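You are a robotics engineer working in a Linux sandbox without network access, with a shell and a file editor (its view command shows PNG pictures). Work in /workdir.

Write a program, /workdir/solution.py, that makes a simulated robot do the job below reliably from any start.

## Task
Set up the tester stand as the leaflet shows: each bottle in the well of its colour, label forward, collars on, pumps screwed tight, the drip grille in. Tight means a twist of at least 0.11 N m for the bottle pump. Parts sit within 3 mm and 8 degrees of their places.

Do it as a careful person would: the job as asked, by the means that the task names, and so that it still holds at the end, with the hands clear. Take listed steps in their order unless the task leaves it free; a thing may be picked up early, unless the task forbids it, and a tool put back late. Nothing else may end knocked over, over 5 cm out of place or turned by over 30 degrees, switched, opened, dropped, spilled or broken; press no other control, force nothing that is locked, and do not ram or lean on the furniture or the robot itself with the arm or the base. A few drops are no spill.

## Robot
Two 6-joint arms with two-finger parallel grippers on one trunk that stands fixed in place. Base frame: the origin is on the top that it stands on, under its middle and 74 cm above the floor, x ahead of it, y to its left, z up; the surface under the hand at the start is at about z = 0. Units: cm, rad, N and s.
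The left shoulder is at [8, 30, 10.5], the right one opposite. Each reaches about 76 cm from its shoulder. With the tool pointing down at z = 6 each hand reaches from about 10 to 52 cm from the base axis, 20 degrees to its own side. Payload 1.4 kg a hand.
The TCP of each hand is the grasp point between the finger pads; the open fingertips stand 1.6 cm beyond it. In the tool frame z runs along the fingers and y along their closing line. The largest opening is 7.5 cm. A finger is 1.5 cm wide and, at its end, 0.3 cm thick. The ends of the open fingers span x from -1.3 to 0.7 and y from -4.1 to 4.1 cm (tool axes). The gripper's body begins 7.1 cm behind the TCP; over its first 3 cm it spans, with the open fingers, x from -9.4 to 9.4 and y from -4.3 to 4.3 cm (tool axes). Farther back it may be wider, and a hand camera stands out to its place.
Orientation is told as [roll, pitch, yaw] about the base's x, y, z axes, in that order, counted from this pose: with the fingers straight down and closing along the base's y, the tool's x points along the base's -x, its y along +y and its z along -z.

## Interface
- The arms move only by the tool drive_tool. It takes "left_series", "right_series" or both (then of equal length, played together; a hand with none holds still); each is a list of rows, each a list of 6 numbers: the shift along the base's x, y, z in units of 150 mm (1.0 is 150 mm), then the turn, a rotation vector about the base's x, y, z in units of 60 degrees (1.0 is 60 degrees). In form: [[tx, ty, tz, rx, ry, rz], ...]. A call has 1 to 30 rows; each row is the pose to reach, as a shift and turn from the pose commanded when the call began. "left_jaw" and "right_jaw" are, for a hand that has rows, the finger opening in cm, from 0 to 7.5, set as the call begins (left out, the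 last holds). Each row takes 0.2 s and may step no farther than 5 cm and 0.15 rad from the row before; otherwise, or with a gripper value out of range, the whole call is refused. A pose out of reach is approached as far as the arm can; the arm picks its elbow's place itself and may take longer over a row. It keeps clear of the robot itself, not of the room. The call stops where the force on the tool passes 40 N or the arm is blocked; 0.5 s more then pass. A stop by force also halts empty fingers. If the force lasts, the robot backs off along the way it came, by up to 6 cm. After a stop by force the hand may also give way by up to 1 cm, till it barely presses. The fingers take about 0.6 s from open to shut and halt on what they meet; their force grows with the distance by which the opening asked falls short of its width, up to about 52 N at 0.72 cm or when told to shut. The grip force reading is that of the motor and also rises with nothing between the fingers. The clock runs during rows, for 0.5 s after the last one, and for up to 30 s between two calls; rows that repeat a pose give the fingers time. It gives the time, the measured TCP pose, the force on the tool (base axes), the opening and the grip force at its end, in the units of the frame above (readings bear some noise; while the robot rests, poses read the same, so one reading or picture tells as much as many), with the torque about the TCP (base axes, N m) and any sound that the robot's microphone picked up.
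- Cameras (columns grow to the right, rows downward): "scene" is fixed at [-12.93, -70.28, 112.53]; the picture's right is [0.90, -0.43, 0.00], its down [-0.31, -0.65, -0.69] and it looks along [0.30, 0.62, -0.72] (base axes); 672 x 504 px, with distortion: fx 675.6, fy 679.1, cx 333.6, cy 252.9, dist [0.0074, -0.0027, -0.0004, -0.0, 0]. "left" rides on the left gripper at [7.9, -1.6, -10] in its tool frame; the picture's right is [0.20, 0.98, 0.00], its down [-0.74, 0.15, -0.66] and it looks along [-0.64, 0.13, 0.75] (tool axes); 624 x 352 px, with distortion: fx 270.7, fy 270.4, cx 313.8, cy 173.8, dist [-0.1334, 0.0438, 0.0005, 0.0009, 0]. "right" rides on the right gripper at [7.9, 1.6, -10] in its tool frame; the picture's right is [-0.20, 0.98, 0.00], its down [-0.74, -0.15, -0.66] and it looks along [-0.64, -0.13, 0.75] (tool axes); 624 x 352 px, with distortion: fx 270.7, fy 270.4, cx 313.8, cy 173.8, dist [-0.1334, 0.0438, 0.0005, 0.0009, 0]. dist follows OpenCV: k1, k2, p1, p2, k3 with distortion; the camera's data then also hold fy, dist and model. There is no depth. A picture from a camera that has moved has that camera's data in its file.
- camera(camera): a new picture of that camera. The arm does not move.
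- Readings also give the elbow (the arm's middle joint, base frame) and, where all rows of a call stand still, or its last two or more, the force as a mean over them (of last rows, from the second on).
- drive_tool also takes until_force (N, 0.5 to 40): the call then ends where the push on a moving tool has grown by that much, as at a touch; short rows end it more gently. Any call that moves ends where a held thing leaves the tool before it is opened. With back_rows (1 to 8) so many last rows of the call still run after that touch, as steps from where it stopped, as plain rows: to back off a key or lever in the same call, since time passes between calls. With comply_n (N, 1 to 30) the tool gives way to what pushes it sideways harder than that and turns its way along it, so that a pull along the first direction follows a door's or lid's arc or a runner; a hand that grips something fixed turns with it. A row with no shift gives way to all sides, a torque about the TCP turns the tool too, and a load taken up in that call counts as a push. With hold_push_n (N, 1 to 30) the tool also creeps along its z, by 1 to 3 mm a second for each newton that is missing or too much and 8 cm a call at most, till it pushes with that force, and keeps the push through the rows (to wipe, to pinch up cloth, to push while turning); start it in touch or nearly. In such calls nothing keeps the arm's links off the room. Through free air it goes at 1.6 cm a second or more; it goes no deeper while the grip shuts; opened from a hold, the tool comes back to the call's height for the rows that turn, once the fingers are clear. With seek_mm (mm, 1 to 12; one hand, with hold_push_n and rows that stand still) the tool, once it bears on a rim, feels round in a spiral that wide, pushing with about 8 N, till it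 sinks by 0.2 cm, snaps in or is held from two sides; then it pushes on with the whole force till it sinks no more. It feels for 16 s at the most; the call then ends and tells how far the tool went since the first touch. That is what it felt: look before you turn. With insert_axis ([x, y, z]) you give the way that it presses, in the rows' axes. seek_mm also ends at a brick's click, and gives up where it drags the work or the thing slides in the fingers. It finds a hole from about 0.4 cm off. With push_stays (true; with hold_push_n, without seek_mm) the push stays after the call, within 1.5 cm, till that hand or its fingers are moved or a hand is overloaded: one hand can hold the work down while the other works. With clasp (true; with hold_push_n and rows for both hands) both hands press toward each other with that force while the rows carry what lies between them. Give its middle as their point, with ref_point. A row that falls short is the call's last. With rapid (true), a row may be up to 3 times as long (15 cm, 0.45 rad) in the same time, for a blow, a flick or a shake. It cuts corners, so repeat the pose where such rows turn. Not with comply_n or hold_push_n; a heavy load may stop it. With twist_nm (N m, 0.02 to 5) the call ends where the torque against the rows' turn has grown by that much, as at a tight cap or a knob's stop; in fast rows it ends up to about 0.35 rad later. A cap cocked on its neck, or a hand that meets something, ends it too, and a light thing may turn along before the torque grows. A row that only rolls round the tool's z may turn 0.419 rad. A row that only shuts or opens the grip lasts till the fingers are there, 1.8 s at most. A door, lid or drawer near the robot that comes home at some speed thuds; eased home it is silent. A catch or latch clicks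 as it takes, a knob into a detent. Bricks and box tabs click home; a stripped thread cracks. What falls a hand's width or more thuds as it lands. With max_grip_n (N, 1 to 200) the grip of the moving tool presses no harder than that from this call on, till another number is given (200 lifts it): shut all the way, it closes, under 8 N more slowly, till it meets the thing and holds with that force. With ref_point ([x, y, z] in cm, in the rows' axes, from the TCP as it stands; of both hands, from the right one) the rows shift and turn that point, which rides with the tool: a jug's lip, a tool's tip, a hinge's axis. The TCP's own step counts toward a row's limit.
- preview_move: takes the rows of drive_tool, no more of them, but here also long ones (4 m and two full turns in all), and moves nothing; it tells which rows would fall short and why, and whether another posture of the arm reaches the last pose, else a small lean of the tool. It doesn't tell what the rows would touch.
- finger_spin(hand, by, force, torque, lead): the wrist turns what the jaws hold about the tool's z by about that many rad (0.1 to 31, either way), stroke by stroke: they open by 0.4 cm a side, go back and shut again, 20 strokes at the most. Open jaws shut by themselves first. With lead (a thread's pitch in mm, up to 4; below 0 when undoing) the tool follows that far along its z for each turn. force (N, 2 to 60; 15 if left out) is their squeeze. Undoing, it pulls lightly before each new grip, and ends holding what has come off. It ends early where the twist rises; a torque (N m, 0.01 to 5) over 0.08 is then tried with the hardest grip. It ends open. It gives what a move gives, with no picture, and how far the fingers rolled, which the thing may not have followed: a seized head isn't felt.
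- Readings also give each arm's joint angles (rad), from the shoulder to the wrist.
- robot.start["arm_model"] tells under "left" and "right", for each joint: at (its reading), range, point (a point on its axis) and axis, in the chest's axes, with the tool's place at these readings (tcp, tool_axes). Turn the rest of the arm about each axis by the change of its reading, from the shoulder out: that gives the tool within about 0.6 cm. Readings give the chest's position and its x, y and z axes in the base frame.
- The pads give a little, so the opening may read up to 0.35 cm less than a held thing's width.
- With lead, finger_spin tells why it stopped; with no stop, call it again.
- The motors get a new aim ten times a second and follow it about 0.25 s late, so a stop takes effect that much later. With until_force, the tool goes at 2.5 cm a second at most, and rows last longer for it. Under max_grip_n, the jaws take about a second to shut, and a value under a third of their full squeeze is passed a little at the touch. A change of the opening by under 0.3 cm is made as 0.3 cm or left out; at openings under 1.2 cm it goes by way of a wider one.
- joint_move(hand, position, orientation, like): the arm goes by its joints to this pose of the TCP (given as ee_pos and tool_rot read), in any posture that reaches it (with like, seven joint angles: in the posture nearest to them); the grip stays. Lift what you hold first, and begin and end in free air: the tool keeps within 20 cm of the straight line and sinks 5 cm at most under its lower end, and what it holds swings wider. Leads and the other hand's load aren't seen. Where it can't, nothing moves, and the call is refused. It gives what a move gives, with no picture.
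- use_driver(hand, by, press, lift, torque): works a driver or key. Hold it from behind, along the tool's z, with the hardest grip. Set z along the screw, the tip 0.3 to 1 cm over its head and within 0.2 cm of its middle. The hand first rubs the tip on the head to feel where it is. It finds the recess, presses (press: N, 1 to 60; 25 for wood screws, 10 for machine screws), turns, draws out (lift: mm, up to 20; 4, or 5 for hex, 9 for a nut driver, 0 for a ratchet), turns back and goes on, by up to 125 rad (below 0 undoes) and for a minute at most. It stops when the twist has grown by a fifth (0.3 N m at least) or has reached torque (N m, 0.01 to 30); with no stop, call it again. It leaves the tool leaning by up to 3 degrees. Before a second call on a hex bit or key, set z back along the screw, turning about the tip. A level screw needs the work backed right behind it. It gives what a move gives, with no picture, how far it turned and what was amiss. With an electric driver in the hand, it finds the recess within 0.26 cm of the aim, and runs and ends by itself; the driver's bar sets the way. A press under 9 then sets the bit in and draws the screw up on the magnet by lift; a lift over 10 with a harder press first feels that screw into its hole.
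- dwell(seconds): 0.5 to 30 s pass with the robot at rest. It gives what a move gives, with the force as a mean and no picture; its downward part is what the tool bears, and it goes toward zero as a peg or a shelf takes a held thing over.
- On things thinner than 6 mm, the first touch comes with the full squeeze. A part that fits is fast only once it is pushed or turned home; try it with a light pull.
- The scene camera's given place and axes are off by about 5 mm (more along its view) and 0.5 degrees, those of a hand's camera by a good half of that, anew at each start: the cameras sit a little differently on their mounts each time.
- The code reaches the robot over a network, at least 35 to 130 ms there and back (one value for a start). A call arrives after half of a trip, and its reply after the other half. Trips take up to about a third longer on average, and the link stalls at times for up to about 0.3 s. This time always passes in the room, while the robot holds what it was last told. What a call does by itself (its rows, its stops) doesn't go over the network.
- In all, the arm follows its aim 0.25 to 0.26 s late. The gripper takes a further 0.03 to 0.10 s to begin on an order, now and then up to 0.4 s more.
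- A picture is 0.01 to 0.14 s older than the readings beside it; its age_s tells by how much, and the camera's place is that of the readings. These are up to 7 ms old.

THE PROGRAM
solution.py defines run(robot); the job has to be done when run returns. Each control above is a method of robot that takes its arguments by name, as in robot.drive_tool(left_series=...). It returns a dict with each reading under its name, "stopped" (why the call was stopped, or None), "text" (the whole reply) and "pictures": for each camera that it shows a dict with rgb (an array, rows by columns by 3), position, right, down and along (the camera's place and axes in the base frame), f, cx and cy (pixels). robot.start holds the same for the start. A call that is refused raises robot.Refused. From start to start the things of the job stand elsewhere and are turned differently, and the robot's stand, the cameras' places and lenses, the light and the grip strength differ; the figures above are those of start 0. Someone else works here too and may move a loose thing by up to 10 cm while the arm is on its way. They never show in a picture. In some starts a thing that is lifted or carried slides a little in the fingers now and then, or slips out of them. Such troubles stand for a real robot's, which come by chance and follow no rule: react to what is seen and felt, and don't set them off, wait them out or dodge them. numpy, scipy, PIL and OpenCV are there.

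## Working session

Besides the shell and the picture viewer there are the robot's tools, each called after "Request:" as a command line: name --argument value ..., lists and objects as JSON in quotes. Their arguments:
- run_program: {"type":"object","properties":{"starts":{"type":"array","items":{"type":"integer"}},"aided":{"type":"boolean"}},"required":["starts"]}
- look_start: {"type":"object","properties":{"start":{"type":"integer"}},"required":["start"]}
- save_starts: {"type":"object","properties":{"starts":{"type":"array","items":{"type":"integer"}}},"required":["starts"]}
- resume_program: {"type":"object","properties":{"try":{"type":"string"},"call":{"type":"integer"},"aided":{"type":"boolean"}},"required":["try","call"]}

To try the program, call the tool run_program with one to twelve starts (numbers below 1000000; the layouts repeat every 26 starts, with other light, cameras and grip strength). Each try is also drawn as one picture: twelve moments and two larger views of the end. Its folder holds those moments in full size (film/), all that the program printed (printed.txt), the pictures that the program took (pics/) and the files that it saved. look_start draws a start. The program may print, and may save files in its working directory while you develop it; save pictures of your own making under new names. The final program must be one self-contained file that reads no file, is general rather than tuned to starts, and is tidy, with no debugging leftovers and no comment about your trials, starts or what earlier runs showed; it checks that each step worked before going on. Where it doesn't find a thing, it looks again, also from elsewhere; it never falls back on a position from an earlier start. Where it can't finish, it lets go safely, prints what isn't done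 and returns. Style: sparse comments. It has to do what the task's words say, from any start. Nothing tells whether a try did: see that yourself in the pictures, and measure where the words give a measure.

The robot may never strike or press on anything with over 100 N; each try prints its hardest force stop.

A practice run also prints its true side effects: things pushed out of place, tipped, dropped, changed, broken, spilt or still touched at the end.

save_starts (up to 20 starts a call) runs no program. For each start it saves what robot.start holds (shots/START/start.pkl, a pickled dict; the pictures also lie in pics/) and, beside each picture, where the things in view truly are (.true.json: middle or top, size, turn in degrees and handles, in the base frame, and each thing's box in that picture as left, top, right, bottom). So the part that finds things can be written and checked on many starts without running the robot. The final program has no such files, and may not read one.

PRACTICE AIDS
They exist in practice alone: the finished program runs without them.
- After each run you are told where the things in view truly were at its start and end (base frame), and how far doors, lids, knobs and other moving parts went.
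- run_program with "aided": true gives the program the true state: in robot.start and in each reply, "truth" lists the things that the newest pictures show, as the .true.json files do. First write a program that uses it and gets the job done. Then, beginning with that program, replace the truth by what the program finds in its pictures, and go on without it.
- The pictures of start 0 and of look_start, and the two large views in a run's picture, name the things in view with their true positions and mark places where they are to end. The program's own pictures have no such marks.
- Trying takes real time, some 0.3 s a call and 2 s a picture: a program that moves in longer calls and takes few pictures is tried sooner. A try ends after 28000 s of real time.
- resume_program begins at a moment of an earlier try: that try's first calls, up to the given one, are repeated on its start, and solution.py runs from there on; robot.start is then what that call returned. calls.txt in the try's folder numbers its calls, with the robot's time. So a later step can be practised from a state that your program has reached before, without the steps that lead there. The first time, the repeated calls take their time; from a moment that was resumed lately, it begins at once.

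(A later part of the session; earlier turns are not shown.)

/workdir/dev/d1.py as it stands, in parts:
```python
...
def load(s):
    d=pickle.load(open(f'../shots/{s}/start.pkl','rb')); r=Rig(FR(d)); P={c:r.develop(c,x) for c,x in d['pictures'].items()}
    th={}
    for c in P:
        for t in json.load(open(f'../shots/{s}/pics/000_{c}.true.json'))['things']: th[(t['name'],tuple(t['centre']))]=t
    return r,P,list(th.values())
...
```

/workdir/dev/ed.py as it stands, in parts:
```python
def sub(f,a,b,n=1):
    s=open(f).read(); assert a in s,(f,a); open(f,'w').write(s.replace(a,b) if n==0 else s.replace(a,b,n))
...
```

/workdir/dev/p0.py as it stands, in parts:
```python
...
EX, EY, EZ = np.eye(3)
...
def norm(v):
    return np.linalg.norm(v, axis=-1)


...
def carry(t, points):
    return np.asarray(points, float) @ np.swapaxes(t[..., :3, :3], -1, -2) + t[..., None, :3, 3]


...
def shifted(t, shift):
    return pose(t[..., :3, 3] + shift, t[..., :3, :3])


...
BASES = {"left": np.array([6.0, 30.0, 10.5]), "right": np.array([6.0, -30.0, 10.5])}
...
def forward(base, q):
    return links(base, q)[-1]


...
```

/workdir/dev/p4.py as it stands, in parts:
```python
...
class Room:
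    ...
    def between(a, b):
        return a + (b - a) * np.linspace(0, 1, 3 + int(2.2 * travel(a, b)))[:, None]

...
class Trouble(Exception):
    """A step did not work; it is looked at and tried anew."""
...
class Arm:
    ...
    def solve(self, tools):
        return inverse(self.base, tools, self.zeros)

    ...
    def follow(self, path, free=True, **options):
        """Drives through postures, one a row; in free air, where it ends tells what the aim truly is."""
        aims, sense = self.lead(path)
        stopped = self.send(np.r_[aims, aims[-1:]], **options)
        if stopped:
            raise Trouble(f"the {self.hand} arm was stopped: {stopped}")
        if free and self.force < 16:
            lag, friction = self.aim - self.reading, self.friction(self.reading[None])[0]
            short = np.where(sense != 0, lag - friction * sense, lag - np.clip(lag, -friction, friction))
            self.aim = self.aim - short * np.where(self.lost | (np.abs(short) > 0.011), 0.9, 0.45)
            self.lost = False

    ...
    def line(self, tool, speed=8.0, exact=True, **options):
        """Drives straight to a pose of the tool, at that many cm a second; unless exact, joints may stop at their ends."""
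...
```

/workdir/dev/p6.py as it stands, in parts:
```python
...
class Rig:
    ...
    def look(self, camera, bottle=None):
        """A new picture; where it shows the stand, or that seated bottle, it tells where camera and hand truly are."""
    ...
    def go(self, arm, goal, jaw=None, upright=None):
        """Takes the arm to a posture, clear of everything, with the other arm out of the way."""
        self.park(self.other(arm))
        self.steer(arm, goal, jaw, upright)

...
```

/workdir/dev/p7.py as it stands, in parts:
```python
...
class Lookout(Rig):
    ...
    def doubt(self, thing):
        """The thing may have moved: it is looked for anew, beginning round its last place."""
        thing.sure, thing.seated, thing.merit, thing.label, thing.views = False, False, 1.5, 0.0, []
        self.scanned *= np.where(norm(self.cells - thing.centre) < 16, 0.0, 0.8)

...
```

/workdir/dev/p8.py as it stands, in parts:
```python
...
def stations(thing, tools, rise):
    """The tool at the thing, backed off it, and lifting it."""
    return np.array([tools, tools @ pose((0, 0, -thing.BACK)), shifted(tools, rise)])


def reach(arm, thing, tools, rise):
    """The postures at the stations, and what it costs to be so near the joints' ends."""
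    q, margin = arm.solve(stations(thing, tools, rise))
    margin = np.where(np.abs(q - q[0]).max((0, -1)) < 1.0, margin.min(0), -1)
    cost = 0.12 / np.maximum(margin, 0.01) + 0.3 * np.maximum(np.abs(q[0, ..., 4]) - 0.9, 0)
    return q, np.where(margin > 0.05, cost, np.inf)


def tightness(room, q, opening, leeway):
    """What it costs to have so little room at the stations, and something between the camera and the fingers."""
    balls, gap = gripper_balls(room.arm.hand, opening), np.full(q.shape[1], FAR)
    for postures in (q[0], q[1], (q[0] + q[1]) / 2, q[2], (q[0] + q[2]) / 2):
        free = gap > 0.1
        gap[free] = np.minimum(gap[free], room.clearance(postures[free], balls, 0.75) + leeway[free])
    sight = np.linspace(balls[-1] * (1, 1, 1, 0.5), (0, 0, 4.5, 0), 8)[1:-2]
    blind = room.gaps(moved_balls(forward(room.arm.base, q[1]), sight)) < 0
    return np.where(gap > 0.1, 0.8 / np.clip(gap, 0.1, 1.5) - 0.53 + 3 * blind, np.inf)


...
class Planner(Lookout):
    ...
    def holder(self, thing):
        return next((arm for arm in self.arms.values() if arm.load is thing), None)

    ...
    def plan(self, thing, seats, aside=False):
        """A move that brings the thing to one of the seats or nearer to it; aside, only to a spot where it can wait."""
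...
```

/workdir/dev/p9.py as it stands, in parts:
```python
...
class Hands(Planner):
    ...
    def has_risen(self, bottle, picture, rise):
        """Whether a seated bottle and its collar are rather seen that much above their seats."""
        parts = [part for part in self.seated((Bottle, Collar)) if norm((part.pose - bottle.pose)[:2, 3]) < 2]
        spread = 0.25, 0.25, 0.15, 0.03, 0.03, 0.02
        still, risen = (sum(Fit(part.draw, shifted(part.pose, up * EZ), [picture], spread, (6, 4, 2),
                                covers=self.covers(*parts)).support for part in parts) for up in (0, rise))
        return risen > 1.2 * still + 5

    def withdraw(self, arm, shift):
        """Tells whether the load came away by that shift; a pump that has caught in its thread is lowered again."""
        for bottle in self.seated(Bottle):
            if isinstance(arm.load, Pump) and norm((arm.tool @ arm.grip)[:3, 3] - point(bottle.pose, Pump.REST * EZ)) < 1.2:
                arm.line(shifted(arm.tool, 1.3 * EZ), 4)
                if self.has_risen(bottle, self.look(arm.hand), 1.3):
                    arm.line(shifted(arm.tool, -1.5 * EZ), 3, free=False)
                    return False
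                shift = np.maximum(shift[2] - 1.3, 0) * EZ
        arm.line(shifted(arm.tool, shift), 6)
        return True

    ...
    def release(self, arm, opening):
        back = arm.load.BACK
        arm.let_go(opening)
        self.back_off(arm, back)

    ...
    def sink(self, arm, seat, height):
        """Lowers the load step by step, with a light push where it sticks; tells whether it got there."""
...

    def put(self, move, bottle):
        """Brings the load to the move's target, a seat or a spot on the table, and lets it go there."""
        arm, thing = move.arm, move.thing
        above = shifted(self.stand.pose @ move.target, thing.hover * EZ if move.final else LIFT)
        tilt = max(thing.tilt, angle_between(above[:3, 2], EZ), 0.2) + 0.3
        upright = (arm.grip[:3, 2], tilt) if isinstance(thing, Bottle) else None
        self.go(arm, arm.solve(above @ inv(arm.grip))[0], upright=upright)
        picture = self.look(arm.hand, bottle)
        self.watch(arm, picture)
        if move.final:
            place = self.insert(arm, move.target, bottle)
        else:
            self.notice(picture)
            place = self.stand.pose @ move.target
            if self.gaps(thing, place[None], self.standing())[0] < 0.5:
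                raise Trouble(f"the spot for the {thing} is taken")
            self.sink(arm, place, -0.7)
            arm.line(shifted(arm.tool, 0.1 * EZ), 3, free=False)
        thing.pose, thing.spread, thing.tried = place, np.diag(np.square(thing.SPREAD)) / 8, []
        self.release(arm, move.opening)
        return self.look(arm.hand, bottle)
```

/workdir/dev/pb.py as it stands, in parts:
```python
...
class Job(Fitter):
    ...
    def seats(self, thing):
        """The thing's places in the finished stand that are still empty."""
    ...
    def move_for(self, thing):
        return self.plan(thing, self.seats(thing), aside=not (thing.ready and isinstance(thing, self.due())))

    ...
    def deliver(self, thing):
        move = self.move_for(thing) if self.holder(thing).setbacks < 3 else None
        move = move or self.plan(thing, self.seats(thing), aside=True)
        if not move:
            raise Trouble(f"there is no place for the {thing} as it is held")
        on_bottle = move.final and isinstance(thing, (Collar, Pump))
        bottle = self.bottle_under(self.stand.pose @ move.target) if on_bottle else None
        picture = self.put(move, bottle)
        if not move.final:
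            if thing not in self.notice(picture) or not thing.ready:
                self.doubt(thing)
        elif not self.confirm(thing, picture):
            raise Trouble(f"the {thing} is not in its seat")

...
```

```bash
cd /workdir/dev; cat p3.py; grep -n "def label_evidence" -A45 p5.py p7.py p2.py| head -80; cat dv.py e7.py ed.py mk.sh smoke.py
```

```text
# ---------------------------------------------------------------- calibration

class Calibration:
    """The cameras' true mounts, the arms' true zeros and bases, and the stand's place, from pictures."""

    PARTS = {"left": 0, "right": 15, "scene": 30, "stand": 36}
    MOUNT = [0.17, 0.19, 0.45, 0.005, 0.005, 0.005]
    ZEROS = [0.013, 0.011, 0.015, 0.06, 0.045, 0.065]
    BASE = [0.18, 0.18, 0.22]
    SPREAD = np.array((MOUNT + ZEROS + BASE) * 2 + [0.5, 0.5, 1.0, 0.009, 0.009, 0.009, 3, 3, 0.12])
    PLAY = np.array([0.0025, 0.001, 0.0015, 0.002, 0.004, 0.002])
    FLOOR = np.diag(np.array([0.04, 0.04, 0.04, 0.001, 0.001, 0.001]) ** 2)

    def __init__(self):
        self.given, self.sightings, self.origin = {}, [], np.eye(4)
        self.x, self.covariance = 0 * self.SPREAD, np.diag(self.SPREAD ** 2)
        self.anchors = 0 * self.SPREAD, np.diag(self.SPREAD ** -2)

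    def mount(self, camera, x=None):
        k = self.PARTS[camera]
        return nudged(self.given[camera], (self.x if x is None else x)[k:k + 6])

    def zeros(self, hand, x=None):
        k = self.PARTS[hand] + 6
        return (self.x if x is None else x)[k:k + 6]

    def base(self, hand, x=None):
        """Whatever the zeros are, the tool is nearly where it is read in the home posture; the base makes up for them."""
        k = self.PARTS[hand] + 12
        read, true = forward(BASES[hand], [HOME, HOME + self.zeros(hand, x)])[:, :3, 3]
        return BASES[hand] + read - true + (self.x if x is None else x)[k:k + 3]

    def count(self, camera):
        return sum(sighting[0] == camera for sighting in self.sightings)

    def stand(self, x=None):
        return self.origin @ flat(*(self.x if x is None else x)[-3:])

    def camera(self, camera, q, x=None):
        if camera == "scene":
            return self.mount(camera, x) + np.zeros(np.shape(q)[:-1] + (4, 4))
        return forward(self.base(camera, x), q + self.zeros(camera, x)) @ self.mount(camera, x)

    def apparent(self, camera, q, assumed, x=None):
        """Where the stand seems to be in a picture whose camera is assumed at that pose."""
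        return assumed @ inv(self.camera(camera, q, x)) @ self.stand(x)

    def slopes(self, camera, q, assumed):
        here, k = self.apparent(camera, q, assumed), self.PARTS[camera]
        out, steps = np.zeros(here.shape[:-2] + (6, len(self.x))), 1e-4 * np.eye(len(self.x))
        for i in [*range(k, k + (6 if camera == "scene" else 15)), -3, -2, -1]:
            out[..., i] = displacement(here, self.apparent(camera, q, assumed, self.x + steps[i])) / 1e-4
        return here, out

    def noise(self, camera, slopes):
        if camera == "scene":
            return 4 * self.FLOOR
        joints = slopes[:, self.PARTS[camera] + 6:][:, :6] * self.PLAY
        return joints @ joints.T + self.FLOOR

    def see_fingers(self, hand, pictures):
        """Finds the camera's mount from pictures of the open, empty fingers."""
        k, given = self.PARTS[hand], self.given[hand]
        places = [picture.pose for picture in pictures]
        masks = [picture.hidden for picture in pictures]
        for picture in pictures:
            picture.pose, picture.hidden = given, np.zeros_like(picture.hidden)
        slopes = np.array([displacement(np.eye(4), given @ inv(nudged(given, 1e-4 * e))) / 1e-4 for e in np.eye(6)]).T
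        spread = slopes @ np.diag(self.SPREAD[k:k + 6] ** 2) @ slopes.T
        fit = Fit(lambda edges: draw_fingers(edges, pictures[0].width), np.eye(4), pictures, spread, (16, 10, 6, 3, 2, 2))
        for picture, place, mask in zip(pictures, places, masks):
            picture.pose, picture.hidden = place, mask
        if fit.quality > 0.35:
            information = slopes.T @ fit.information @ slopes / max(1.0, fit.support / 80)
            self.anchors[0][k:k + 6] = step_between(given, inv(fit.pose) @ given)
            self.anchors[1][k:k + 6, k:k + 6] = information + np.diag(self.SPREAD[k:k + 6] ** -2)
            self.solve()
        return fit.quality > 0.35

    def see_stand(self, picture, draw, covers=None):
        """Fits the stand in a picture, learns from it and sets the picture's pose to match."""
        camera, q = picture.camera, picture.q
        picture.pose = self.camera(camera, q)
        start, slopes = self.slopes(camera, q, picture.pose)
        noise = self.noise(camera, slopes)
        spread = slopes @ self.covariance @ slopes.T + 4 * noise
        root = np.linalg.cholesky(spread)
        marks = Stand.TAGS
        uv = picture.project(carry(start, marks))
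        if not picture.shows(uv).any():
            return False
        doubt = math.sqrt(sum(np.mean(norm(picture.project(carry(displaced(start, d), marks)) - uv)[picture.shows(uv)] ** 2)
                              for d in root.T))
        reaches = [r for r in (26, 16, 10, 6) if r < 3.5 * doubt] + [4, 3, 2, 2]
        best, random = None, np.random.default_rng(0)
        for attempt in range(16 if doubt > 14 else 6 if doubt > 4 else 1):
            guess = displaced(start, root @ random.normal(size=6) * (attempt > 0))
            fit = Fit(draw, guess, [picture], spread, reaches, start, covers)
            best = fit if best is None or fit.support > best.support else best
            if best.quality > 0.7:
                break
        if best.support < (50 if doubt > 6 else 20) or best.quality < (0.5 if doubt > 6 else 0.35) or best.strain > 5:
            return False
        blur = np.linalg.inv(best.information + 1e-3 * np.linalg.inv(spread))
        measured = displaced(start, (spread + blur) @ np.linalg.solve(spread, displacement(start, best.pose)))
        self.sightings.append((camera, q, picture.pose, measured, np.linalg.inv(blur + noise)))
        self.solve()
        picture.pose = self.stand() @ inv(best.pose) @ picture.pose
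        return True

    def solve(self):
        for _ in range(2):
            centre, stiffness = self.anchors
            stiffness, pull = stiffness.copy(), stiffness @ (self.x - centre)
            for camera in ("left", "right", "scene"):
                own = [s[1:] for s in self.sightings if s[0] == camera][-1 if camera == "scene" else -60:]
                if own:
                    q, assumed, measured, weight = map(np.array, zip(*own))
                    here, slopes = self.slopes(camera, q, assumed)
                    miss = displacement(measured, here)
                    if len(own) > 4:
                        weight = weight / (1 + np.einsum("ni,nij,nj->n", miss, weight, miss) / 25)[:, None, None]
                    stiffness += np.einsum("nia,nij,njb->ab", slopes, weight, slopes, optimize=True)
                    pull += np.einsum("nia,nij,nj->a", slopes, weight, miss)
            self.covariance = np.linalg.inv(stiffness)
            self.x = self.x - self.covariance @ pull
p5.py:238:def label_evidence(picture, bottle, covers):
p5.py-239-    """Above 0 where the picture shows the label on the side where it should be, below 0 on the other side."""
p5.py-240-    eye, (hue, saturation) = picture.pose[:3, 3], picture.chroma
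p5.py-241-    side = np.sign(point(inv(bottle.pose), eye)[1])
p5.py-242-    marks = carry(bottle.pose, grid(np.linspace(-1.3, 1.3, 5), [1.8 * side], np.linspace(4.2, 7.7, 6)))
p5.py-243-    facing, uv = side * bottle.pose[:3, 1] @ unit(eye - marks.mean(0)), picture.project(marks)
p5.py-244-    seen = picture.shows(uv) & ~covers.block(eye, marks)
p5.py-245-    if seen.mean() < 0.6:
p5.py-246-        return 0.0
p5.py-247-    tint = (saturation * np.cos((hue - PAINTS[bottle.colour][0]) * DEG)).astype(np.float32)
p5.py-248-    bare = np.clip(2 * np.median(sample(tint, uv[seen])) / Bottle.BARE[bottle.colour] - 2, -1, 1)
p5.py-249-    # at a glancing angle the bare back may shine as white as the label
p5.py-250-    clear = np.clip((facing - (0.2 if bare > 0 else 0.3)) / 0.2, 0, 1)
p5.py-251-    return side * bare * clear * min(picture.scale(marks[0]) / 6, 2)
p5.py-252-
p5.py-253-
p5.py-254-def spout_turn(picture, place, others):
p5.py-255-    """By how much the spout points otherwise than thought, going by where it stands out black from the head."""
p5.py-256-    edges, turns = Edges(picture, inv(picture.pose) @ place), np.arange(-90, 90) * 2 * DEG
p5.py-257-    uv = edges.pixels(carry(hinge(2, turns), grid(np.linspace(1.5, 2.8, 6), [-0.3, 0, 0.3], [3.45, 4.0]))).reshape(-1, 2)
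p5.py-258-    mask = picture.hidden.copy()
p5.py-259-    picture.hide(carry(place, np.r_[Pump.HEAD, Pump.CAP]), 2, mask)
p5.py-260-    for other in others:
p5.py-261-        picture.hide(carry(other.pose, np.r_[Pump.SPOUT, Pump.HEAD, Pump.CAP]), 3, mask)
p5.py-262-    scores = ((sample(picture.mask("black"), uv) - 0.5) * (sample(mask, uv, 1.0) < 0.01)).reshape(len(turns), -1).mean(1)
p5.py-263-    near = np.abs(turns) < 0.35
p5.py-264-    if scores[near].max() < -0.05 or (scores[near].max() < 0.5 * scores.max() and scores[len(turns) // 2] < -0.1):
p5.py-265-        near = np.abs(wrap(turns - turns[scores.argmax()])) < 0.35
p5.py-266-    weights = np.maximum(scores - 0.6 * scores[near].max(), 0) * near
p5.py-267-    return float(np.angle(weights @ np.exp(1j * turns))) if scores[near].max() > 0.2 or not near[len(turns) // 2] else 0.0
import pickle as _pk, time as _time, traceback as _tb
np.set_printoptions(precision=3,suppress=True,linewidth=170)
LOG=[]; RIG=[]
def rel(T,G):
    d=step_between(G,T); return '(%.2f %.2f %.2f|%.1f %.1f %.1f)'%(*d[:3],*(d[3:]/DEG))
def snap(r): return [(type(t).__name__,t.colour,t.pose.copy(),t.sure,t.seated,float(t.merit)) for t in [r.stand]+r.fixtures+r.things if t]
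class Proxy:
    def __init__(s,robot): s._r=robot; s.start=robot.start; s.Refused=robot.Refused; s.n=0; s.t=0; s.calls=[]; s.truth=None
    def __getattr__(s,k):
        f=getattr(s._r,k)
        def g(**kw):
            if LOG and 'things' not in LOG[-1] and RIG: LOG[-1]['things']=snap(RIG[0])
            o=f(**kw); s.n+=1; s.t=o.get('time',s.t); s.truth=o.get('truth',getattr(s,'truth',None))
            s.calls.append((s.n,k,{a:b for a,b in kw.items() if 'series' not in a},{a:b for a,b in o.items() if a not in('pictures','truth','arm_model')},{h:a.aim.copy() for h,a in RIG[0].arms.items()} if RIG else None))
            return o
        return g
_look=Rig.look
def _lk(self,camera,*a):
    if not RIG: RIG.append(self)
    n=len(self.calibration.sightings); p=_look(self,camera,*a)
    LOG.append(dict(n=self.robot.n,cam=camera,pose=p.pose.copy(),tool=p.tool,q=p.q,width=p.width,hidden=np.packbits(p.hidden>.5),stand=len(self.calibration.sightings)>n,x=self.calibration.x.copy(),truth=self.robot.truth,grip={h:a.grip.copy() for h,a in self.arms.items() if a.load}))
    return p
Rig.look=_lk
def say(*a): print('#%d'%RIG[0].robot.n if RIG else '#',*a)
def dump():
    if LOG and RIG: LOG[-1].setdefault('things',snap(RIG[0]))
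    _pk.dump(dict(pics=LOG,calls=RIG[0].robot.calls if RIG else []),open('log.pkl','wb'))
def save_state(r,name):
    def plain(o): return {k:v for k,v in o.__dict__.items() if k not in('calibration','robot','skin','load','reply','tried')}
    _pk.dump(dict(n=r.robot.n,cal=plain(r.calibration),arms={h:plain(a) for h,a in r.arms.items()},things=[(type(t).__name__,plain(t)) for t in [r.stand]+r.fixtures+r.things],
      blanks={h:{k:v for k,v in b.__dict__.items() if k in('hidden','pose','focal','centre','dist')} for h,b in r.blanks.items()},cells=r.cells,scanned=r.scanned,bare=r.bare),open(name,'wb'))
def load_state(r,path):
    d=_pk.load(open(path,'rb')); r.calibration.__dict__.update(d['cal']); r.robot.n=d['n']; r.cells,r.scanned=d['cells'],d['scanned']; RIG.append(r); r.bare=d.get("bare",0.)
    for h,a in r.arms.items(): a.__dict__.update(d['arms'][h])
    for h,b in d['blanks'].items(): r.blanks[h]=Picture.__new__(Picture); r.blanks[h].__dict__.update(b)
    L=[]
    for k,v in d['things']: t=globals()[k](v['pose']); t.__dict__.update(v); L.append(t)
    r.stand,r.fixtures,r.things=L[0],L[1:4],L[4:]
def extra(a): return [l for l in a.reply['text'].split('\n') if not l.startswith(('left','right','time','chest'))]
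def wrapm(cls,name,pre=None,post=None):
    f=getattr(cls,name)
    def g(self,*a,**k):
        c=pre(self,*a,**k) if pre else None
        o=f(self,*a,**k)
        if post: post(self,o,c,*a,**k)
        return o
    setattr(cls,name,g)
def desc(m): return '%s %s cost %.1f lean %.0f open %.1f %s'%(m.thing,m.arm.hand,m.cost,math.asin(np.clip(-m.grip[2,0],-1,1))/DEG,m.opening,'FINAL' if m.final else 'spot %s'%m.target[:2,3].round())
wrapm(Hands,'pick',lambda s,m:say('PICK',desc(m),m.thing.pose[:3,3].round(),'t %.0f'%s.robot.t),lambda s,o,c,m:say('  held w %.2f q %.2f'%(m.arm.width,m.arm.sharp),rel(inv(m.arm.grip),m.grip)))
wrapm(Hands,'put',lambda s,m,b:say('PUT',desc(m),'t %.0f'%s.robot.t))
wrapm(Rig,'see_load',lambda s,a,p:a.grip,lambda s,o,g,a,p:(not o or norm(step_between(g,a.grip)*(1,1,1,9,9,9))>.45) and say('  load',o,'q %.2f'%a.sharp,rel(a.grip,g)))
wrapm(Hands,'hover',None,lambda s,o,c,a,t,b,h,w:say('  hover',rel(a.tool@a.grip,shifted(o,h*EZ)),'S' if LOG[-1]['stand'] else '','err',rel(a.tool,forward(a.base,a.q))))
wrapm(Hands,'sink',None,lambda s,o,c,a,seat,h:say('  sink %.1f'%h,o,rel(a.tool@a.grip,seat),a.reply[a.hand+'_contact_force']))
wrapm(Job,'in_seat',None,lambda s,o,c,t,p:say('  SEAT',t,o[0],rel(o[1],t.pose)))
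wrapm(Job,'work',lambda s:(say('work',s.robot.t,[(k.__name__,c) for k,c in s.missing()]),s.__dict__.get('saved') or save_state(s,'s0.pkl'),setattr(s,'saved',1)))
wrapm(Lookout,'doubt',lambda s,t:say('  doubt',t,t.pose[:3,3].round()))
wrapm(Job,'recover',lambda s,e:say('TROUBLE',str(e)[:110],'' if isinstance(e,Trouble) else 'CRASH '+_tb.format_exc()[-700:]))
def steps(r,n,until=lambda:False):
    bad=0
    for _ in range(n):
        if until() or not r.undone() or bad>5: break
        try: r.step()
        except Trouble as e: r.recover(e); bad+=1
def tp(r,p):
    T=[t for t in (r.robot.truth or []) if 'pump' in t['name']]
    if not T: return ''
    t=min(T,key=lambda t:norm(np.array(t['centre'])-p.centre)); return 'TRUE %s yaw %s tilt %s'%(t['centre'],t['yaw'],t['tilt'])
wrapm(Fitter,'turn_pump',None,lambda s,o,c,a,p,b,t,k:say('  turn',a.hand[0],'%.0f'%(t/DEG),k.twist,o,'wound %.0f'%(p.wound/DEG),'seen %.0f'%(wrap(yaw_of(p.pose)+PI/2)/DEG),tp(s,p)))
wrapm(Hands,'rake',lambda s,t:say('RAKE',t,t.centre.round(1),'t %.0f'%s.robot.t))
import sys as _sys, io as _io
_run=run
def run(robot):
    out=_sys.stdout; _sys.stdout=buf=_io.StringIO(); t0=_time.time(); c0=_time.process_time(); p=Proxy(robot)
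    try: _run(p)
    except Exception: print('CRASH',_tb.format_exc()[-900:])
    _sys.stdout=out; s=buf.getvalue(); open('out.txt','w').write(s)
    print(s.strip().split('\n')[-1][:200],'troubles',s.count('TROUBLE'),'crash',s.count('CRASH'),'t %d wall %d cpu %d'%(p.t,_time.time()-t0,_time.process_time()-c0))
    dump()
def sub(f,a,b,n=1):
    s=open(f).read(); assert a in s,(f,a); open(f,'w').write(s.replace(a,b) if n==0 else s.replace(a,b,n))
def between(f,a,b,new):
    s=open(f).read(); i=s.index(a); j=s.index(b,i) if b else len(s); open(f,'w').write(s[:i]+new+s[j:])
#!/bin/sh
cd /workdir/dev; cat p[0-9a-c].py > ../solution.py; for f in "$@"; do echo >> ../solution.py; echo >> ../solution.py; cat $f >> ../solution.py; done; python -m py_compile ../solution.py; rm -rf ../__pycache__
from lib import *
import sys,traceback
class Ref(Exception): pass
class R:
    Refused=Ref
    def __init__(s,st): s.start=st; s.n=0
    def drive_tool(s,**k):
        s.n+=1
        if s.n>int(sys.argv[2]): raise SystemExit('enough')
        return dict(s.start,stopped=None)
    def camera(s,camera): return dict(s.start,stopped=None)
st=pickle.load(open(f'../shots/{sys.argv[1]}/start.pkl','rb'))
j=Job(R(st)); j.get_bearings(); print(j.stand.pose[:3,3],yaw_of(j.stand.pose)/DEG,j.fixtures[0].pose[:3,3],[(str(t),t.sure) for t in j.things])
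j.calibrate_both()
```

```bash
cd /workdir; grep -n "TROUBLE\|PICK\|PUT" runs/037_start2001/out.txt | cut -c1-150 | sed -n 20,90p
```

```text
58:#250 PUT collar left cost 0.5 lean 19 open 5.8 FINAL t 390
63:#275 PICK collar left cost 4.7 lean 20 open 5.9 FINAL [21. 26.  0.] t 416
65:#283 PUT collar left cost 0.5 lean 19 open 5.8 FINAL t 425
70:#292 PICK collar left cost 4.9 lean 20 open 5.9 FINAL [48. 36. -0.] t 436
72:#300 PUT collar left cost 0.5 lean 20 open 5.8 FINAL t 447
77:#314 PICK pump right cost 8.8 lean -78 open 5.4 spot [ 34. -21.] [ 27. -22.   2.] t 462
80:#317 TROUBLE the pump is not seen where it was 
81:#317 PICK pump right cost 11.2 lean 89 open 4.1 FINAL [ 26. -21.   2.] t 474
83:#327 PUT pump right cost 1.2 lean 89 open 5.4 FINAL t 496
87:#343 TROUBLE the right arm was stopped: stopped in row 3 (right hand): the arm was blocked; the commanded pose is now the m 
88:#343 PUT pump right cost 1.5 lean 89 open 5.4 FINAL t 518
92:#349 TROUBLE the right arm was stopped: stopped in row 5 (right hand): the arm was blocked; the commanded pose is now the m 
93:#349 PUT pump right cost 1.5 lean 89 open 5.4 FINAL t 527
99:#360 TROUBLE the right arm was stopped: stopped in row 3 (right hand): the arm was blocked; the commanded pose is now the m 
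100:#360 PUT pump right cost 17.5 lean 89 open 4.1 spot [ 25. -16.] t 541
103:#362 TROUBLE the right arm can't reach so far 
104:#362 PUT pump right cost 13.1 lean 89 open 4.1 spot [ 25. -15.] t 545
106:#363 TROUBLE the right arm was stopped: stopped in row 8 (right hand): the force on the tool passed its limit at 46 N (the  
109:#364 TROUBLE there is no place for the pump as it is held 
111:#364 TROUBLE there is no place for the pump as it is held 
113:#364 TROUBLE there is no place for the pump as it is held 
115:#364 TROUBLE there is no place for the pump as it is held 
117:#364 TROUBLE there is no place for the pump as it is held 
119:#364 TROUBLE there is no place for the pump as it is held 
121:#364 TROUBLE there is no place for the pump as it is held 
123:#364 TROUBLE there is no place for the pump as it is held 
125:#364 TROUBLE there is no place for the pump as it is held 
127:#364 TROUBLE there is no place for the pump as it is held 
129:#364 TROUBLE there is no place for the pump as it is held 
131:#364 TROUBLE there is no place for the pump as it is held 
133:#364 TROUBLE there is no place for the pump as it is held 
135:#364 TROUBLE there is no place for the pump as it is held 
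137:#364 TROUBLE there is no place for the pump as it is held 
139:#364 TROUBLE there is no place for the pump as it is held 
141:#364 TROUBLE there is no place for the pump as it is held 
143:#364 TROUBLE there is no place for the pump as it is held 
145:#364 TROUBLE there is no place for the pump as it is held 
147:#364 TROUBLE there is no place for the pump as it is held 
149:#364 TROUBLE there is no place for the pump as it is held 
151:#364 TROUBLE there is no place for the pump as it is held 
153:#364 TROUBLE there is no place for the pump as it is held 
155:#364 TROUBLE there is no place for the pump as it is held 
157:#364 TROUBLE there is no place for the pump as it is held 
159:#364 TROUBLE there is no place for the pump as it is held 
161:#364 TROUBLE there is no place for the pump as it is held 
163:#364 TROUBLE there is no place for the pump as it is held 
165:#364 TROUBLE there is no place for the pump as it is held 
167:#364 TROUBLE there is no place for the pump as it is held 
169:#364 TROUBLE there is no place for the pump as it is held 
171:#364 TROUBLE there is no place for the pump as it is held 
173:#364 TROUBLE there is no place for the pump as it is held 
175:#364 TROUBLE there is no place for the pump as it is held 
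177:#364 TROUBLE there is no place for the pump as it is held 
179:#364 TROUBLE there is no place for the pump as it is held 
181:#364 TROUBLE there is no place for the pump as it is held 
183:#364 TROUBLE there is no place for the pump as it is held 
185:#364 TROUBLE there is no place for the pump as it is held 
187:#364 TROUBLE there is no place for the pump as it is held 
189:#364 TROUBLE there is no place for the pump as it is held 
191:#364 TROUBLE there is no place for the pump as it is held 
193:#364 TROUBLE there is no place for the pump as it is held 
```

```bash
cd /workdir; grep -n "TROUBLE\|PICK\|PUT" runs/037_start2027/out.txt | cut -c1-150 | sed -n 18,70p; sed -n 60,85p dev/p7.py
```

```text
51:#235 PUT collar left cost 0.6 lean 18 open 5.8 FINAL t 345
56:#258 PICK collar left cost 4.8 lean 10 open 5.9 FINAL [21. 17.  0.] t 368
58:#266 PUT collar left cost 0.8 lean 9 open 5.9 FINAL t 378
63:#280 PICK collar left cost 4.8 lean 20 open 5.9 FINAL [19. -5.  0.] t 393
65:#288 PUT collar left cost 0.5 lean 19 open 5.8 FINAL t 405
70:#304 PICK collar left cost 4.9 lean 20 open 5.9 FINAL [48. 36. -1.] t 422
72:#313 PUT collar left cost 0.5 lean 19 open 5.8 FINAL t 433
77:#323 PICK pump right cost 9.2 lean -78 open 5.4 spot [ 39. -22.] [ 27. -21.   2.] t 444
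79:#332 PUT pump right cost 4.0 lean -79 open 5.4 spot [ 37. -23.] t 462
82:#341 PICK pump right cost 3.7 lean 82 open 5.4 FINAL [ 11. -14.   2.] t 476
84:#351 TROUBLE the right hand doesn't get to the pump 
85:#351 PICK pump left cost 6.4 lean 73 open 4.1 FINAL [25. 14.  2.] t 494
88:#355 TROUBLE the pump is not seen where it was 
89:#355 PICK pump left cost 6.4 lean 82 open 5.4 FINAL [ 11. -13.   2.] t 511
91:#365 TROUBLE the left hand doesn't get to the pump 
92:#365 PICK pump right cost 12.8 lean -90 open 5.4 spot [ 34. -22.] [ 11. -14.   2.] t 528
94:#376 PUT pump right cost 4.0 lean -89 open 5.4 spot [ 33. -24.] t 554
98:#399 PICK pump right cost 7.5 lean 73 open 5.4 FINAL [10. -9.  2.] t 597
101:#410 PUT pump right cost 0.3 lean 73 open 5.4 FINAL t 622
105:#421 TROUBLE the right arm was stopped: stopped in row 8 (right hand): the arm was blocked; the commanded pose is now the m 
106:#421 PUT pump right cost 0.3 lean 73 open 5.4 FINAL t 638
108:#422 TROUBLE the right arm was stopped: stopped in row 2 (right hand): the arm was blocked; the commanded pose is now the m 
109:#422 PUT pump right cost 0.3 lean 73 open 5.4 FINAL t 640
111:#423 TROUBLE the right arm was stopped: stopped in row 2 (right hand): the arm was blocked; the commanded pose is now the m 
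112:#423 PUT pump right cost 11.8 lean 73 open 5.4 spot [35. 12.] t 642
116:#436 PICK pump right cost 19.7 lean -90 open 5.4 spot [ 36. -22.] [ 45. -12.   1.] t 665
119:#439 TROUBLE the pump is not seen where it was 
120:#439 PICK pump right cost 22.1 lean -90 open 5.4 spot [ 33. -25.] [ 46. -12.   1.] t 681
123:#447 PUT pump right cost 4.0 lean -85 open 5.4 spot [ 33. -23.] t 695
125:#457 PICK pump right cost 13.8 lean 82 open 5.4 FINAL [ 11. -10.   2.] t 710
127:#466 PUT pump right cost 0.5 lean 83 open 5.4 FINAL t 731
129:#473 TROUBLE the right arm was stopped: stopped in row 3 (right hand): the arm was blocked; the commanded pose is now the m 
130:#473 PUT pump right cost 0.5 lean 83 open 5.4 FINAL t 741
134:#487 TROUBLE the right arm was stopped: stopped in row 3 (right hand): the arm was blocked; the commanded pose is now the m 
135:#487 PUT pump right cost 0.5 lean 83 open 5.4 FINAL t 754
138:#491 TROUBLE the right arm was stopped: stopped in row 2 (right hand): the arm was blocked; the commanded pose is now the m 
139:#491 PUT pump right cost 14.7 lean 83 open 5.4 spot [36. 19.] t 761
161:#558 TROUBLE no pump can be taken 
162:#569 PICK pump left cost 16.2 lean 59 open 2.1 spot [ 32. -22.] [25.  6.  1.] t 942
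166:#579 PUT pump left cost 4.2 lean 58 open 2.8 spot [-39. -23.] t 978
169:#593 PICK pump left cost 6.1 lean 82 open 5.4 FINAL [11. 62.  2.] t 1001
171:#602 PUT pump left cost 0.4 lean 80 open 5.4 FINAL t 1023
186:#684 PICK pump right cost 18.5 lean -8 open 2.0 spot [ 35. -19.] [39. -0.  1.] t 1164
189:#694 PUT pump right cost 17.3 lean -2 open 3.1 spot [ 22. -16.] t 1189
191:#703 PICK pump left cost 19.1 lean -78 open 5.4 FINAL [18.  0.  1.] t 1202
193:#713 PUT pump left cost 10.0 lean -77 open 5.3 FINAL t 1224
207:#808 PICK pump right cost 38.3 lean -64 open 5.4 FINAL [ 55. -12.   2.] t 1377
209:#818 PUT pump right cost 10.0 lean -64 open 5.4 FINAL t 1395
213:#833 TROUBLE the right arm can't reach so far 
214:#833 PUT pump right cost 24.4 lean -45 open 4.1 spot [41. 15.] t 1422
218:#848 PICK pump right cost 27.2 lean -90 open 5.4 spot [ 39. -18.] [ 50. -19.   1.] t 1448
221:#856 PUT pump right cost 4.1 lean -90 open 5.4 spot [ 33. -21.] t 1459
223:#865 PICK pump right cost 21.9 lean 82 open 5.4 FINAL [ 13. -10.   2.] t 1472
        covers = self.covers()
        for starts, spread in GUESSES[kind](picture, self.unexplained(picture, kind), colour, self.floors):
            thing = kind(starts[0], colour)
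            if self.on_table(thing.centre[None])[0] and self.in_view(picture, thing) > 0.15:
                fit = fit_thing(thing, picture, starts, spread, 1.8 if kind is Bottle else 0.9, covers)
                thing.pose, thing.spread = fit.pose, fit.covariance
                thing.merit = fit.quality ** 2 * fit.share * thing.odds(fit.pose) * min(picture.scale(thing.centre), 14)
                if fit.quality > (0.2 if kind is Grille else 0.38) and fit.support > 6:
                    yield thing, fit

    def read_label(self, bottle, picture):
        """Tells whether the bottle turns out to stand the other way round."""
        evidence = min(bottle.label, 3.0) + label_evidence(picture, bottle, self.covers(bottle))
        bottle.pose, bottle.label = bottle.pose @ flat(0, 0, PI * (evidence < 0)), abs(evidence)
        return evidence < 0

    def judge(self, thing, fit, picture):
        """Reads a bottle's label or a pump's spout, and tells whether the picture leaves no doubt about the thing."""
        scale = picture.scale(thing.centre)
        if isinstance(thing, Pump) and scale > 11 and fit.quality > 0.4:
            apart = [t for t in self.of_kind(Pump) if t.sure and norm(t.centre - thing.centre) > 2.5]
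            turn = spout_turn(picture, thing.pose, apart)
            if abs(turn) > 0.35:
                other = Fit(thing.draw, thing.pose @ flat(0, 0, turn), [picture], thing.spread + JITTER, (3, 2, 2),
                            covers=self.covers(thing))
                if other.support * thing.odds(other.pose) > (fit.support + 5) * thing.odds(thing.pose):
```

```bash
cd /workdir/dev; sed -n 105,108p ../runs/037_start2027/out.txt | cut -c1-400; python - <<'E'
import pickle,numpy as np
d=pickle.load(open('../runs/037_start2027/log.pkl','rb'))
for c in d['calls']:
    if c[3].get('stopped') and 'blocked' in c[3]['stopped']:
        print(c[0],c[2],c[3]['stopped'][:300]); print('   ',c[3]['right_contact_force'],c[3]['right_ee_pos'])
E
cat p0.py | sed -n 95,183p
```

```text
#421 TROUBLE the right arm was stopped: stopped in row 8 (right hand): the arm was blocked; the commanded pose is now the m 
#421 PUT pump right cost 0.3 lean 73 open 5.4 FINAL t 638
the right arm was stopped: stopped in row 2 (right hand): the arm was blocked; the commanded pose is now the measured one
#422 TROUBLE the right arm was stopped: stopped in row 2 (right hand): the arm was blocked; the commanded pose is now the m 
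420 {} stopped in row 2 (right hand): the arm was blocked; the commanded pose is now the measured one
    [-0.3, -0.7, -0.1] [33.3, 19.96, 18.7]
421 {} stopped in row 8 (right hand): the arm was blocked; the commanded pose is now the measured one
    [-1.0, 0.7, -0.2] [33.33, 19.75, 26.32]
422 {} stopped in row 2 (right hand): the arm was blocked; the commanded pose is now the measured one
    [0.6, -0.2, -1.3] [33.15, 19.77, 26.14]
423 {} stopped in row 2 (right hand): the arm was blocked; the commanded pose is now the measured one
    [0.4, -0.1, 0.3] [33.12, 19.72, 26.35]
472 {} stopped in row 3 (right hand): the arm was blocked; the commanded pose is now the measured one
    [-0.1, 0.0, -0.6] [32.54, 27.62, 25.05]
486 {} stopped in row 3 (right hand): the arm was blocked; the commanded pose is now the measured one
    [0.1, 0.1, -1.1] [32.42, 27.94, 16.75]
487 {} stopped in row 3 (right hand): the arm was blocked; the commanded pose is now the measured one
    [1.2, 0.3, -1.7] [32.26, 27.96, 16.78]
490 {} stopped in row 3 (right hand): the arm was blocked; the commanded pose is now the measured one
    [0.6, -0.4, -2.1] [32.38, 28.09, 24.42]
491 {} stopped in row 2 (right hand): the arm was blocked; the commanded pose is now the measured one
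    [1.0, -0.6, -1.0] [32.33, 27.8, 23.7]
891 {} stopped in row 2 (right hand): the arm was blocked; the commanded pose is now the measured one
    [0.0, -0.1, 0.1] [32.34, 28.02, 18.2]
892 {} stopped in row 8 (right hand): the arm was blocked; the commanded pose is now the measured one
    [-0.2, -0.7, -0.2] [32.4, 27.83, 25.66]
1195 {} stopped in row 10 (left hand): the arm was blocked (hand on something outside); the commanded pose is now the measured one
    [0.1, -0.1, -0.1] [26.15, -51.02, 22.77]
1196 {} stopped in row 18 (left hand): the arm was blocked (hand on something outside); the commanded pose is now the measured one
    [0.7, -0.4, -0.4] [26.16, -51.01, 22.77]
1332 {} stopped in row 3 (right hand): the arm was blocked; the commanded pose is now the measured one
    [0.0, -0.9, -0.5] [32.35, 27.86, 26.11]
1338 {} stopped in row 2 (right hand): the arm was blocked; the commanded pose is now the measured one
    [-0.2, -0.6, 0.3] [32.4, 27.94, 24.61]
1339 {} stopped in row 2 (right hand): the arm was blocked; the commanded pose is now the measured one
    [-0.2, 0.2, -0.6] [32.39, 27.94, 25.72]
1352 {} stopped in row 2 (right hand): the arm was blocked; the commanded pose is now the measured one
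    [-0.1, -0.4, 0.4] [32.38, 28.01, 17.88]
1353 {} stopped in row 8 (right hand): the arm was blocked; the commanded pose is now the measured one
    [-0.2, 0.4, -0.3] [32.51, 27.62, 25.68]
1361 {} stopped in row 2 (right hand): the arm was blocked; the commanded pose is now the measured one
    [-0.2, 0.4, -0.7] [11.88, 17.92, 8.34]
1399 {} stopped in row 5 (right hand): the arm was blocked; the commanded pose is now the measured one
    [0.5, -0.4, -0.3] [7.26, 18.75, 13.29]
    """The pose moved by step: a shift and a turn in its own axes."""
    return t @ pose(step[:3], rot(step[3:]))


def step_between(a, b):
    d = inv(a) @ b
    return np.concatenate([d[..., :3, 3], rotvec(d)], -1)


def blend(a, b, shares):
    shares = np.asarray(shares, float)[:, None]
    turn = rotvec(b[:3, :3] @ a[:3, :3].T)
    return pose(a[:3, 3] + shares * (b[:3, 3] - a[:3, 3]), rot(shares * turn) @ a[:3, :3])


def grid(*axes):
    return np.stack(np.meshgrid(*axes, indexing="ij"), -1).reshape(-1, len(axes)).astype(float)


def circle(radius, z, count=24):
    a = np.arange(count) * 2 * PI / count
    return np.stack([radius * np.cos(a), radius * np.sin(a), z + 0 * a], -1)


# ---------------------------------------------------------------- kinematics

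TOOL_DOWN = np.diag([-1.0, 1.0, -1.0])
FLANGE_TO_TOOL = pose((16.63, 0, -4.4), [[0, 0, 1], [0, 1, 0], [-1, 0, 0]])
UPPER_ARM, FOREARM, WRIST = 26.4, (24.5, 6.0), 7.4
BASES = {"left": np.array([6.0, 30.0, 10.5]), "right": np.array([6.0, -30.0, 10.5])}
HOME = np.array([0, 0.44, 1.31, 1.39, 0, 0])
LOWER = np.array([-2.58, -1.536, 0.035, -1.536, -1.536, -2.059])
UPPER = np.array([2.58, 2.059, 3.054, 1.536, 1.536, 2.059])


def joints_read(hand, angles):
    """Readings as (swing, shoulder, elbow, pitch, side, roll), the same senses for both arms."""
    side = 1 if hand == "right" else -1
    a = angles
    return np.array([side * a[0], a[1], a[3], a[4], side * (PI / 2 - a[5]), side * a[6]])


def hinge(axis, angle, position=(0, 0, 0)):
    i, j = (axis + 1) % 3, (axis + 2) % 3
    out = np.zeros(np.shape(angle) + (4, 4))
    out[..., i, i] = out[..., j, j] = np.cos(angle)
    out[..., j, i], out[..., i, j] = np.sin(angle), -np.sin(angle)
    out[..., axis, axis] = out[..., 3, 3] = 1
    out[..., :3, 3] = position
    return out


def links(base, q):
    """The poses of the six links and of the tool."""
    q = np.moveaxis(np.asarray(q, float), -1, 0)
    out = [hinge(2, q[0], base)]
    for step in (hinge(1, q[1], (2, 0, 0)), hinge(1, q[2] - PI / 2, (0, 0, UPPER_ARM)),
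                 hinge(1, q[3], (FOREARM[0], 0, FOREARM[1])), hinge(2, q[4], (WRIST, 0, 0)),
                 hinge(0, q[5]), FLANGE_TO_TOOL):
        out.append(out[-1] @ step)
    return out


def forward(base, q):
    return links(base, q)[-1]


def inverse(base, tool, zeros=0.0):
    """Joint angles for tool poses, and how far they stay inside their ranges (below 0: out of reach)."""
    flange = tool @ inv(FLANGE_TO_TOOL)
    w = flange[..., :3, 3] - base
    swing = np.arctan2(w[..., 1], w[..., 0])
    r = (hinge(2, -swing) @ flange)[..., :3, :3]
    side = np.arcsin(np.clip(r[..., 1, 0], -1, 1))
    pitch = np.arctan2(-r[..., 2, 0], r[..., 0, 0])
    roll = np.arctan2(-r[..., 1, 2], r[..., 1, 1])
    out = np.hypot(w[..., 0], w[..., 1]) - 2 - WRIST * np.cos(pitch)
    up = w[..., 2] + WRIST * np.sin(pitch)
    fore, crook = math.hypot(*FOREARM), math.atan2(FOREARM[1], FOREARM[0])
    cosine = (out ** 2 + up ** 2 - UPPER_ARM ** 2 - fore ** 2) / (2 * UPPER_ARM * fore)
    bend = np.arccos(np.clip(cosine, -1, 1))
    shoulder = np.arctan2(out, up) - np.arctan2(fore * np.sin(bend), UPPER_ARM + fore * np.cos(bend))
    elbow = bend + crook
    q = np.stack([swing, shoulder, elbow, pitch - shoulder - elbow + PI / 2, side, roll], -1)
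    return q, np.minimum(slack(q - zeros), 0.3 * (bend - 0.08) - np.maximum(cosine - 1, 0))


def slack(q):
    return np.minimum(q - LOWER, UPPER - q).min(-1)
```

```bash
cd /workdir/dev; cat > /tmp/e.py <<'E'
from ed import *
between('p8.py','def reach(arm','def tightness','''def reach(arm, thing, tools, rise):
    """The postures at the stations, and what it costs to be so near the joints' ends and so far off the readings."""
    q, margin = arm.solve(stations(thing, tools, rise))
    margin = np.where(np.abs(q - q[0]).max((0, -1)) < 1.0, margin.min(0), -1)
    cost = 0.12 / np.maximum(margin, 0.01) + 0.3 * np.maximum(np.abs(q[0, ..., 4]) - 0.9, 0)
    within = margin > 0.05
    misread = norm((tools[within] - forward(BASES[arm.hand], q[0][within] - arm.zeros))[:, :3, 3])
    cost[within] += 12 * np.maximum(misread - 3.5, 0)
    return q, np.where(within, cost, np.inf)


''')
sub('p4.py','''        if stopped:
            raise Trouble(f"the {self.hand} arm was stopped: {stopped}")
        if free and self.force < 16:
''','''        if stopped and (self.force > 8 or norm(self.q - path[-1]) > 0.06):
            raise Trouble(f"the {self.hand} arm was stopped: {stopped}")
        if free and not stopped and self.force < 16:
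''')
sub('p9.py','''                arm.line(shifted(arm.tool, 1.3 * EZ), 4)
                if self.has_risen(bottle, self.look(arm.hand), 1.3):
                    arm.line(shifted(arm.tool, -1.5 * EZ), 3, free=False)
                    return False
                shift = np.maximum(shift[2] - 1.3, 0) * EZ
''','''                start = arm.tool
                with contextlib.suppress(Trouble):
                    arm.line(shifted(start, 1.3 * EZ), 4)
                rise = (arm.tool - start)[2, 3]
                if rise < 0.6 or self.has_risen(bottle, self.look(arm.hand), rise):
                    with contextlib.suppress(Trouble):
                        arm.line(shifted(arm.tool, -(rise + 0.2) * EZ), 3, free=False)
                    return False
                shift = np.maximum(shift[2] - rise, 0) * EZ
''')
sub('p9.py','''    def put(self, move, bottle):''','''    def set_down(self, arm):
        """Lowers a load for which there is no place, as far as it goes, and lets it go."""
        thing, place = arm.load, arm.tool @ arm.grip
        with contextlib.suppress(Trouble):
            self.sink(arm, shifted(place, -carry(place, thing.skin)[:, 2].min() * EZ), 0)
        thing.pose = arm.tool @ arm.grip
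        self.doubt(thing)
        self.release(arm, 7.5)

    def put(self, move, bottle):''')
sub('pb.py','''        move = self.move_for(thing) if self.holder(thing).setbacks < 3 else None
        move = move or self.plan(thing, self.seats(thing), aside=True)
        if not move:
''','''        arm = self.holder(thing)
        move = self.move_for(thing) if arm.setbacks < 3 else None
        move = move or self.plan(thing, self.seats(thing), aside=True)
        if arm.setbacks > (20 if move else 12):
            return self.set_down(arm)
        if not move:
''')
sub('p5.py','''    # at a glancing angle the bare back may shine as white as the label
    clear = np.clip((facing - (0.2 if bare > 0 else 0.3)) / 0.2, 0, 1)
''','''    # at a glancing angle the bare back may shine as white as the label
    clear = np.clip((facing - (0.25 if bare > 0 else 0.3)) / 0.2, 0, 1)
''')
E
PYTHONPATH=.:$PYTHONPATH python /tmp/e.py; ./mk.sh dv.py e7.py; timeout 500 python smoke.py 39 22; grep -n "LEGIBLE\|BARE\|def ready" -A1 p2.py
```

```text
[ 43.607 -16.566   0.   ] -46.932988172651186 [63.964  5.624  0.406] [('blue bottle', np.False_), ('pink bottle', np.False_), ('collar', np.False_), ('collar', np.False_), ('collar', np.False_), ('pump', False), ('grille', np.False_)]
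122:    def ready(self):
123-        """Whether it may go to its seat without being put down and looked at first."""
--
204:    """It stands on its origin, with the label toward -y; a face with more of its tint than BARE has no label."""
205-
206:    SHOULDER, MOUTH, GATES, BACK, LEGIBLE = 9.0, 11.4, (Gate(2.4, 0.2, 0.3),), 6.5, 0.7
207:    BARE = {"blue": 0.09, "orange": 0.26, "green": 0.15, "pink": 0.15}
208-    SOLIDS = block(2.3, 1.8, 0, SHOULDER, 0.55), drum(1.1, SHOULDER, MOUTH)
--
235:    def ready(self):
236:        return self.label > self.LEGIBLE
237-
--
282:    def ready(self):
283-        return abs(self.pose[2, 1]) < 0.5enough
```

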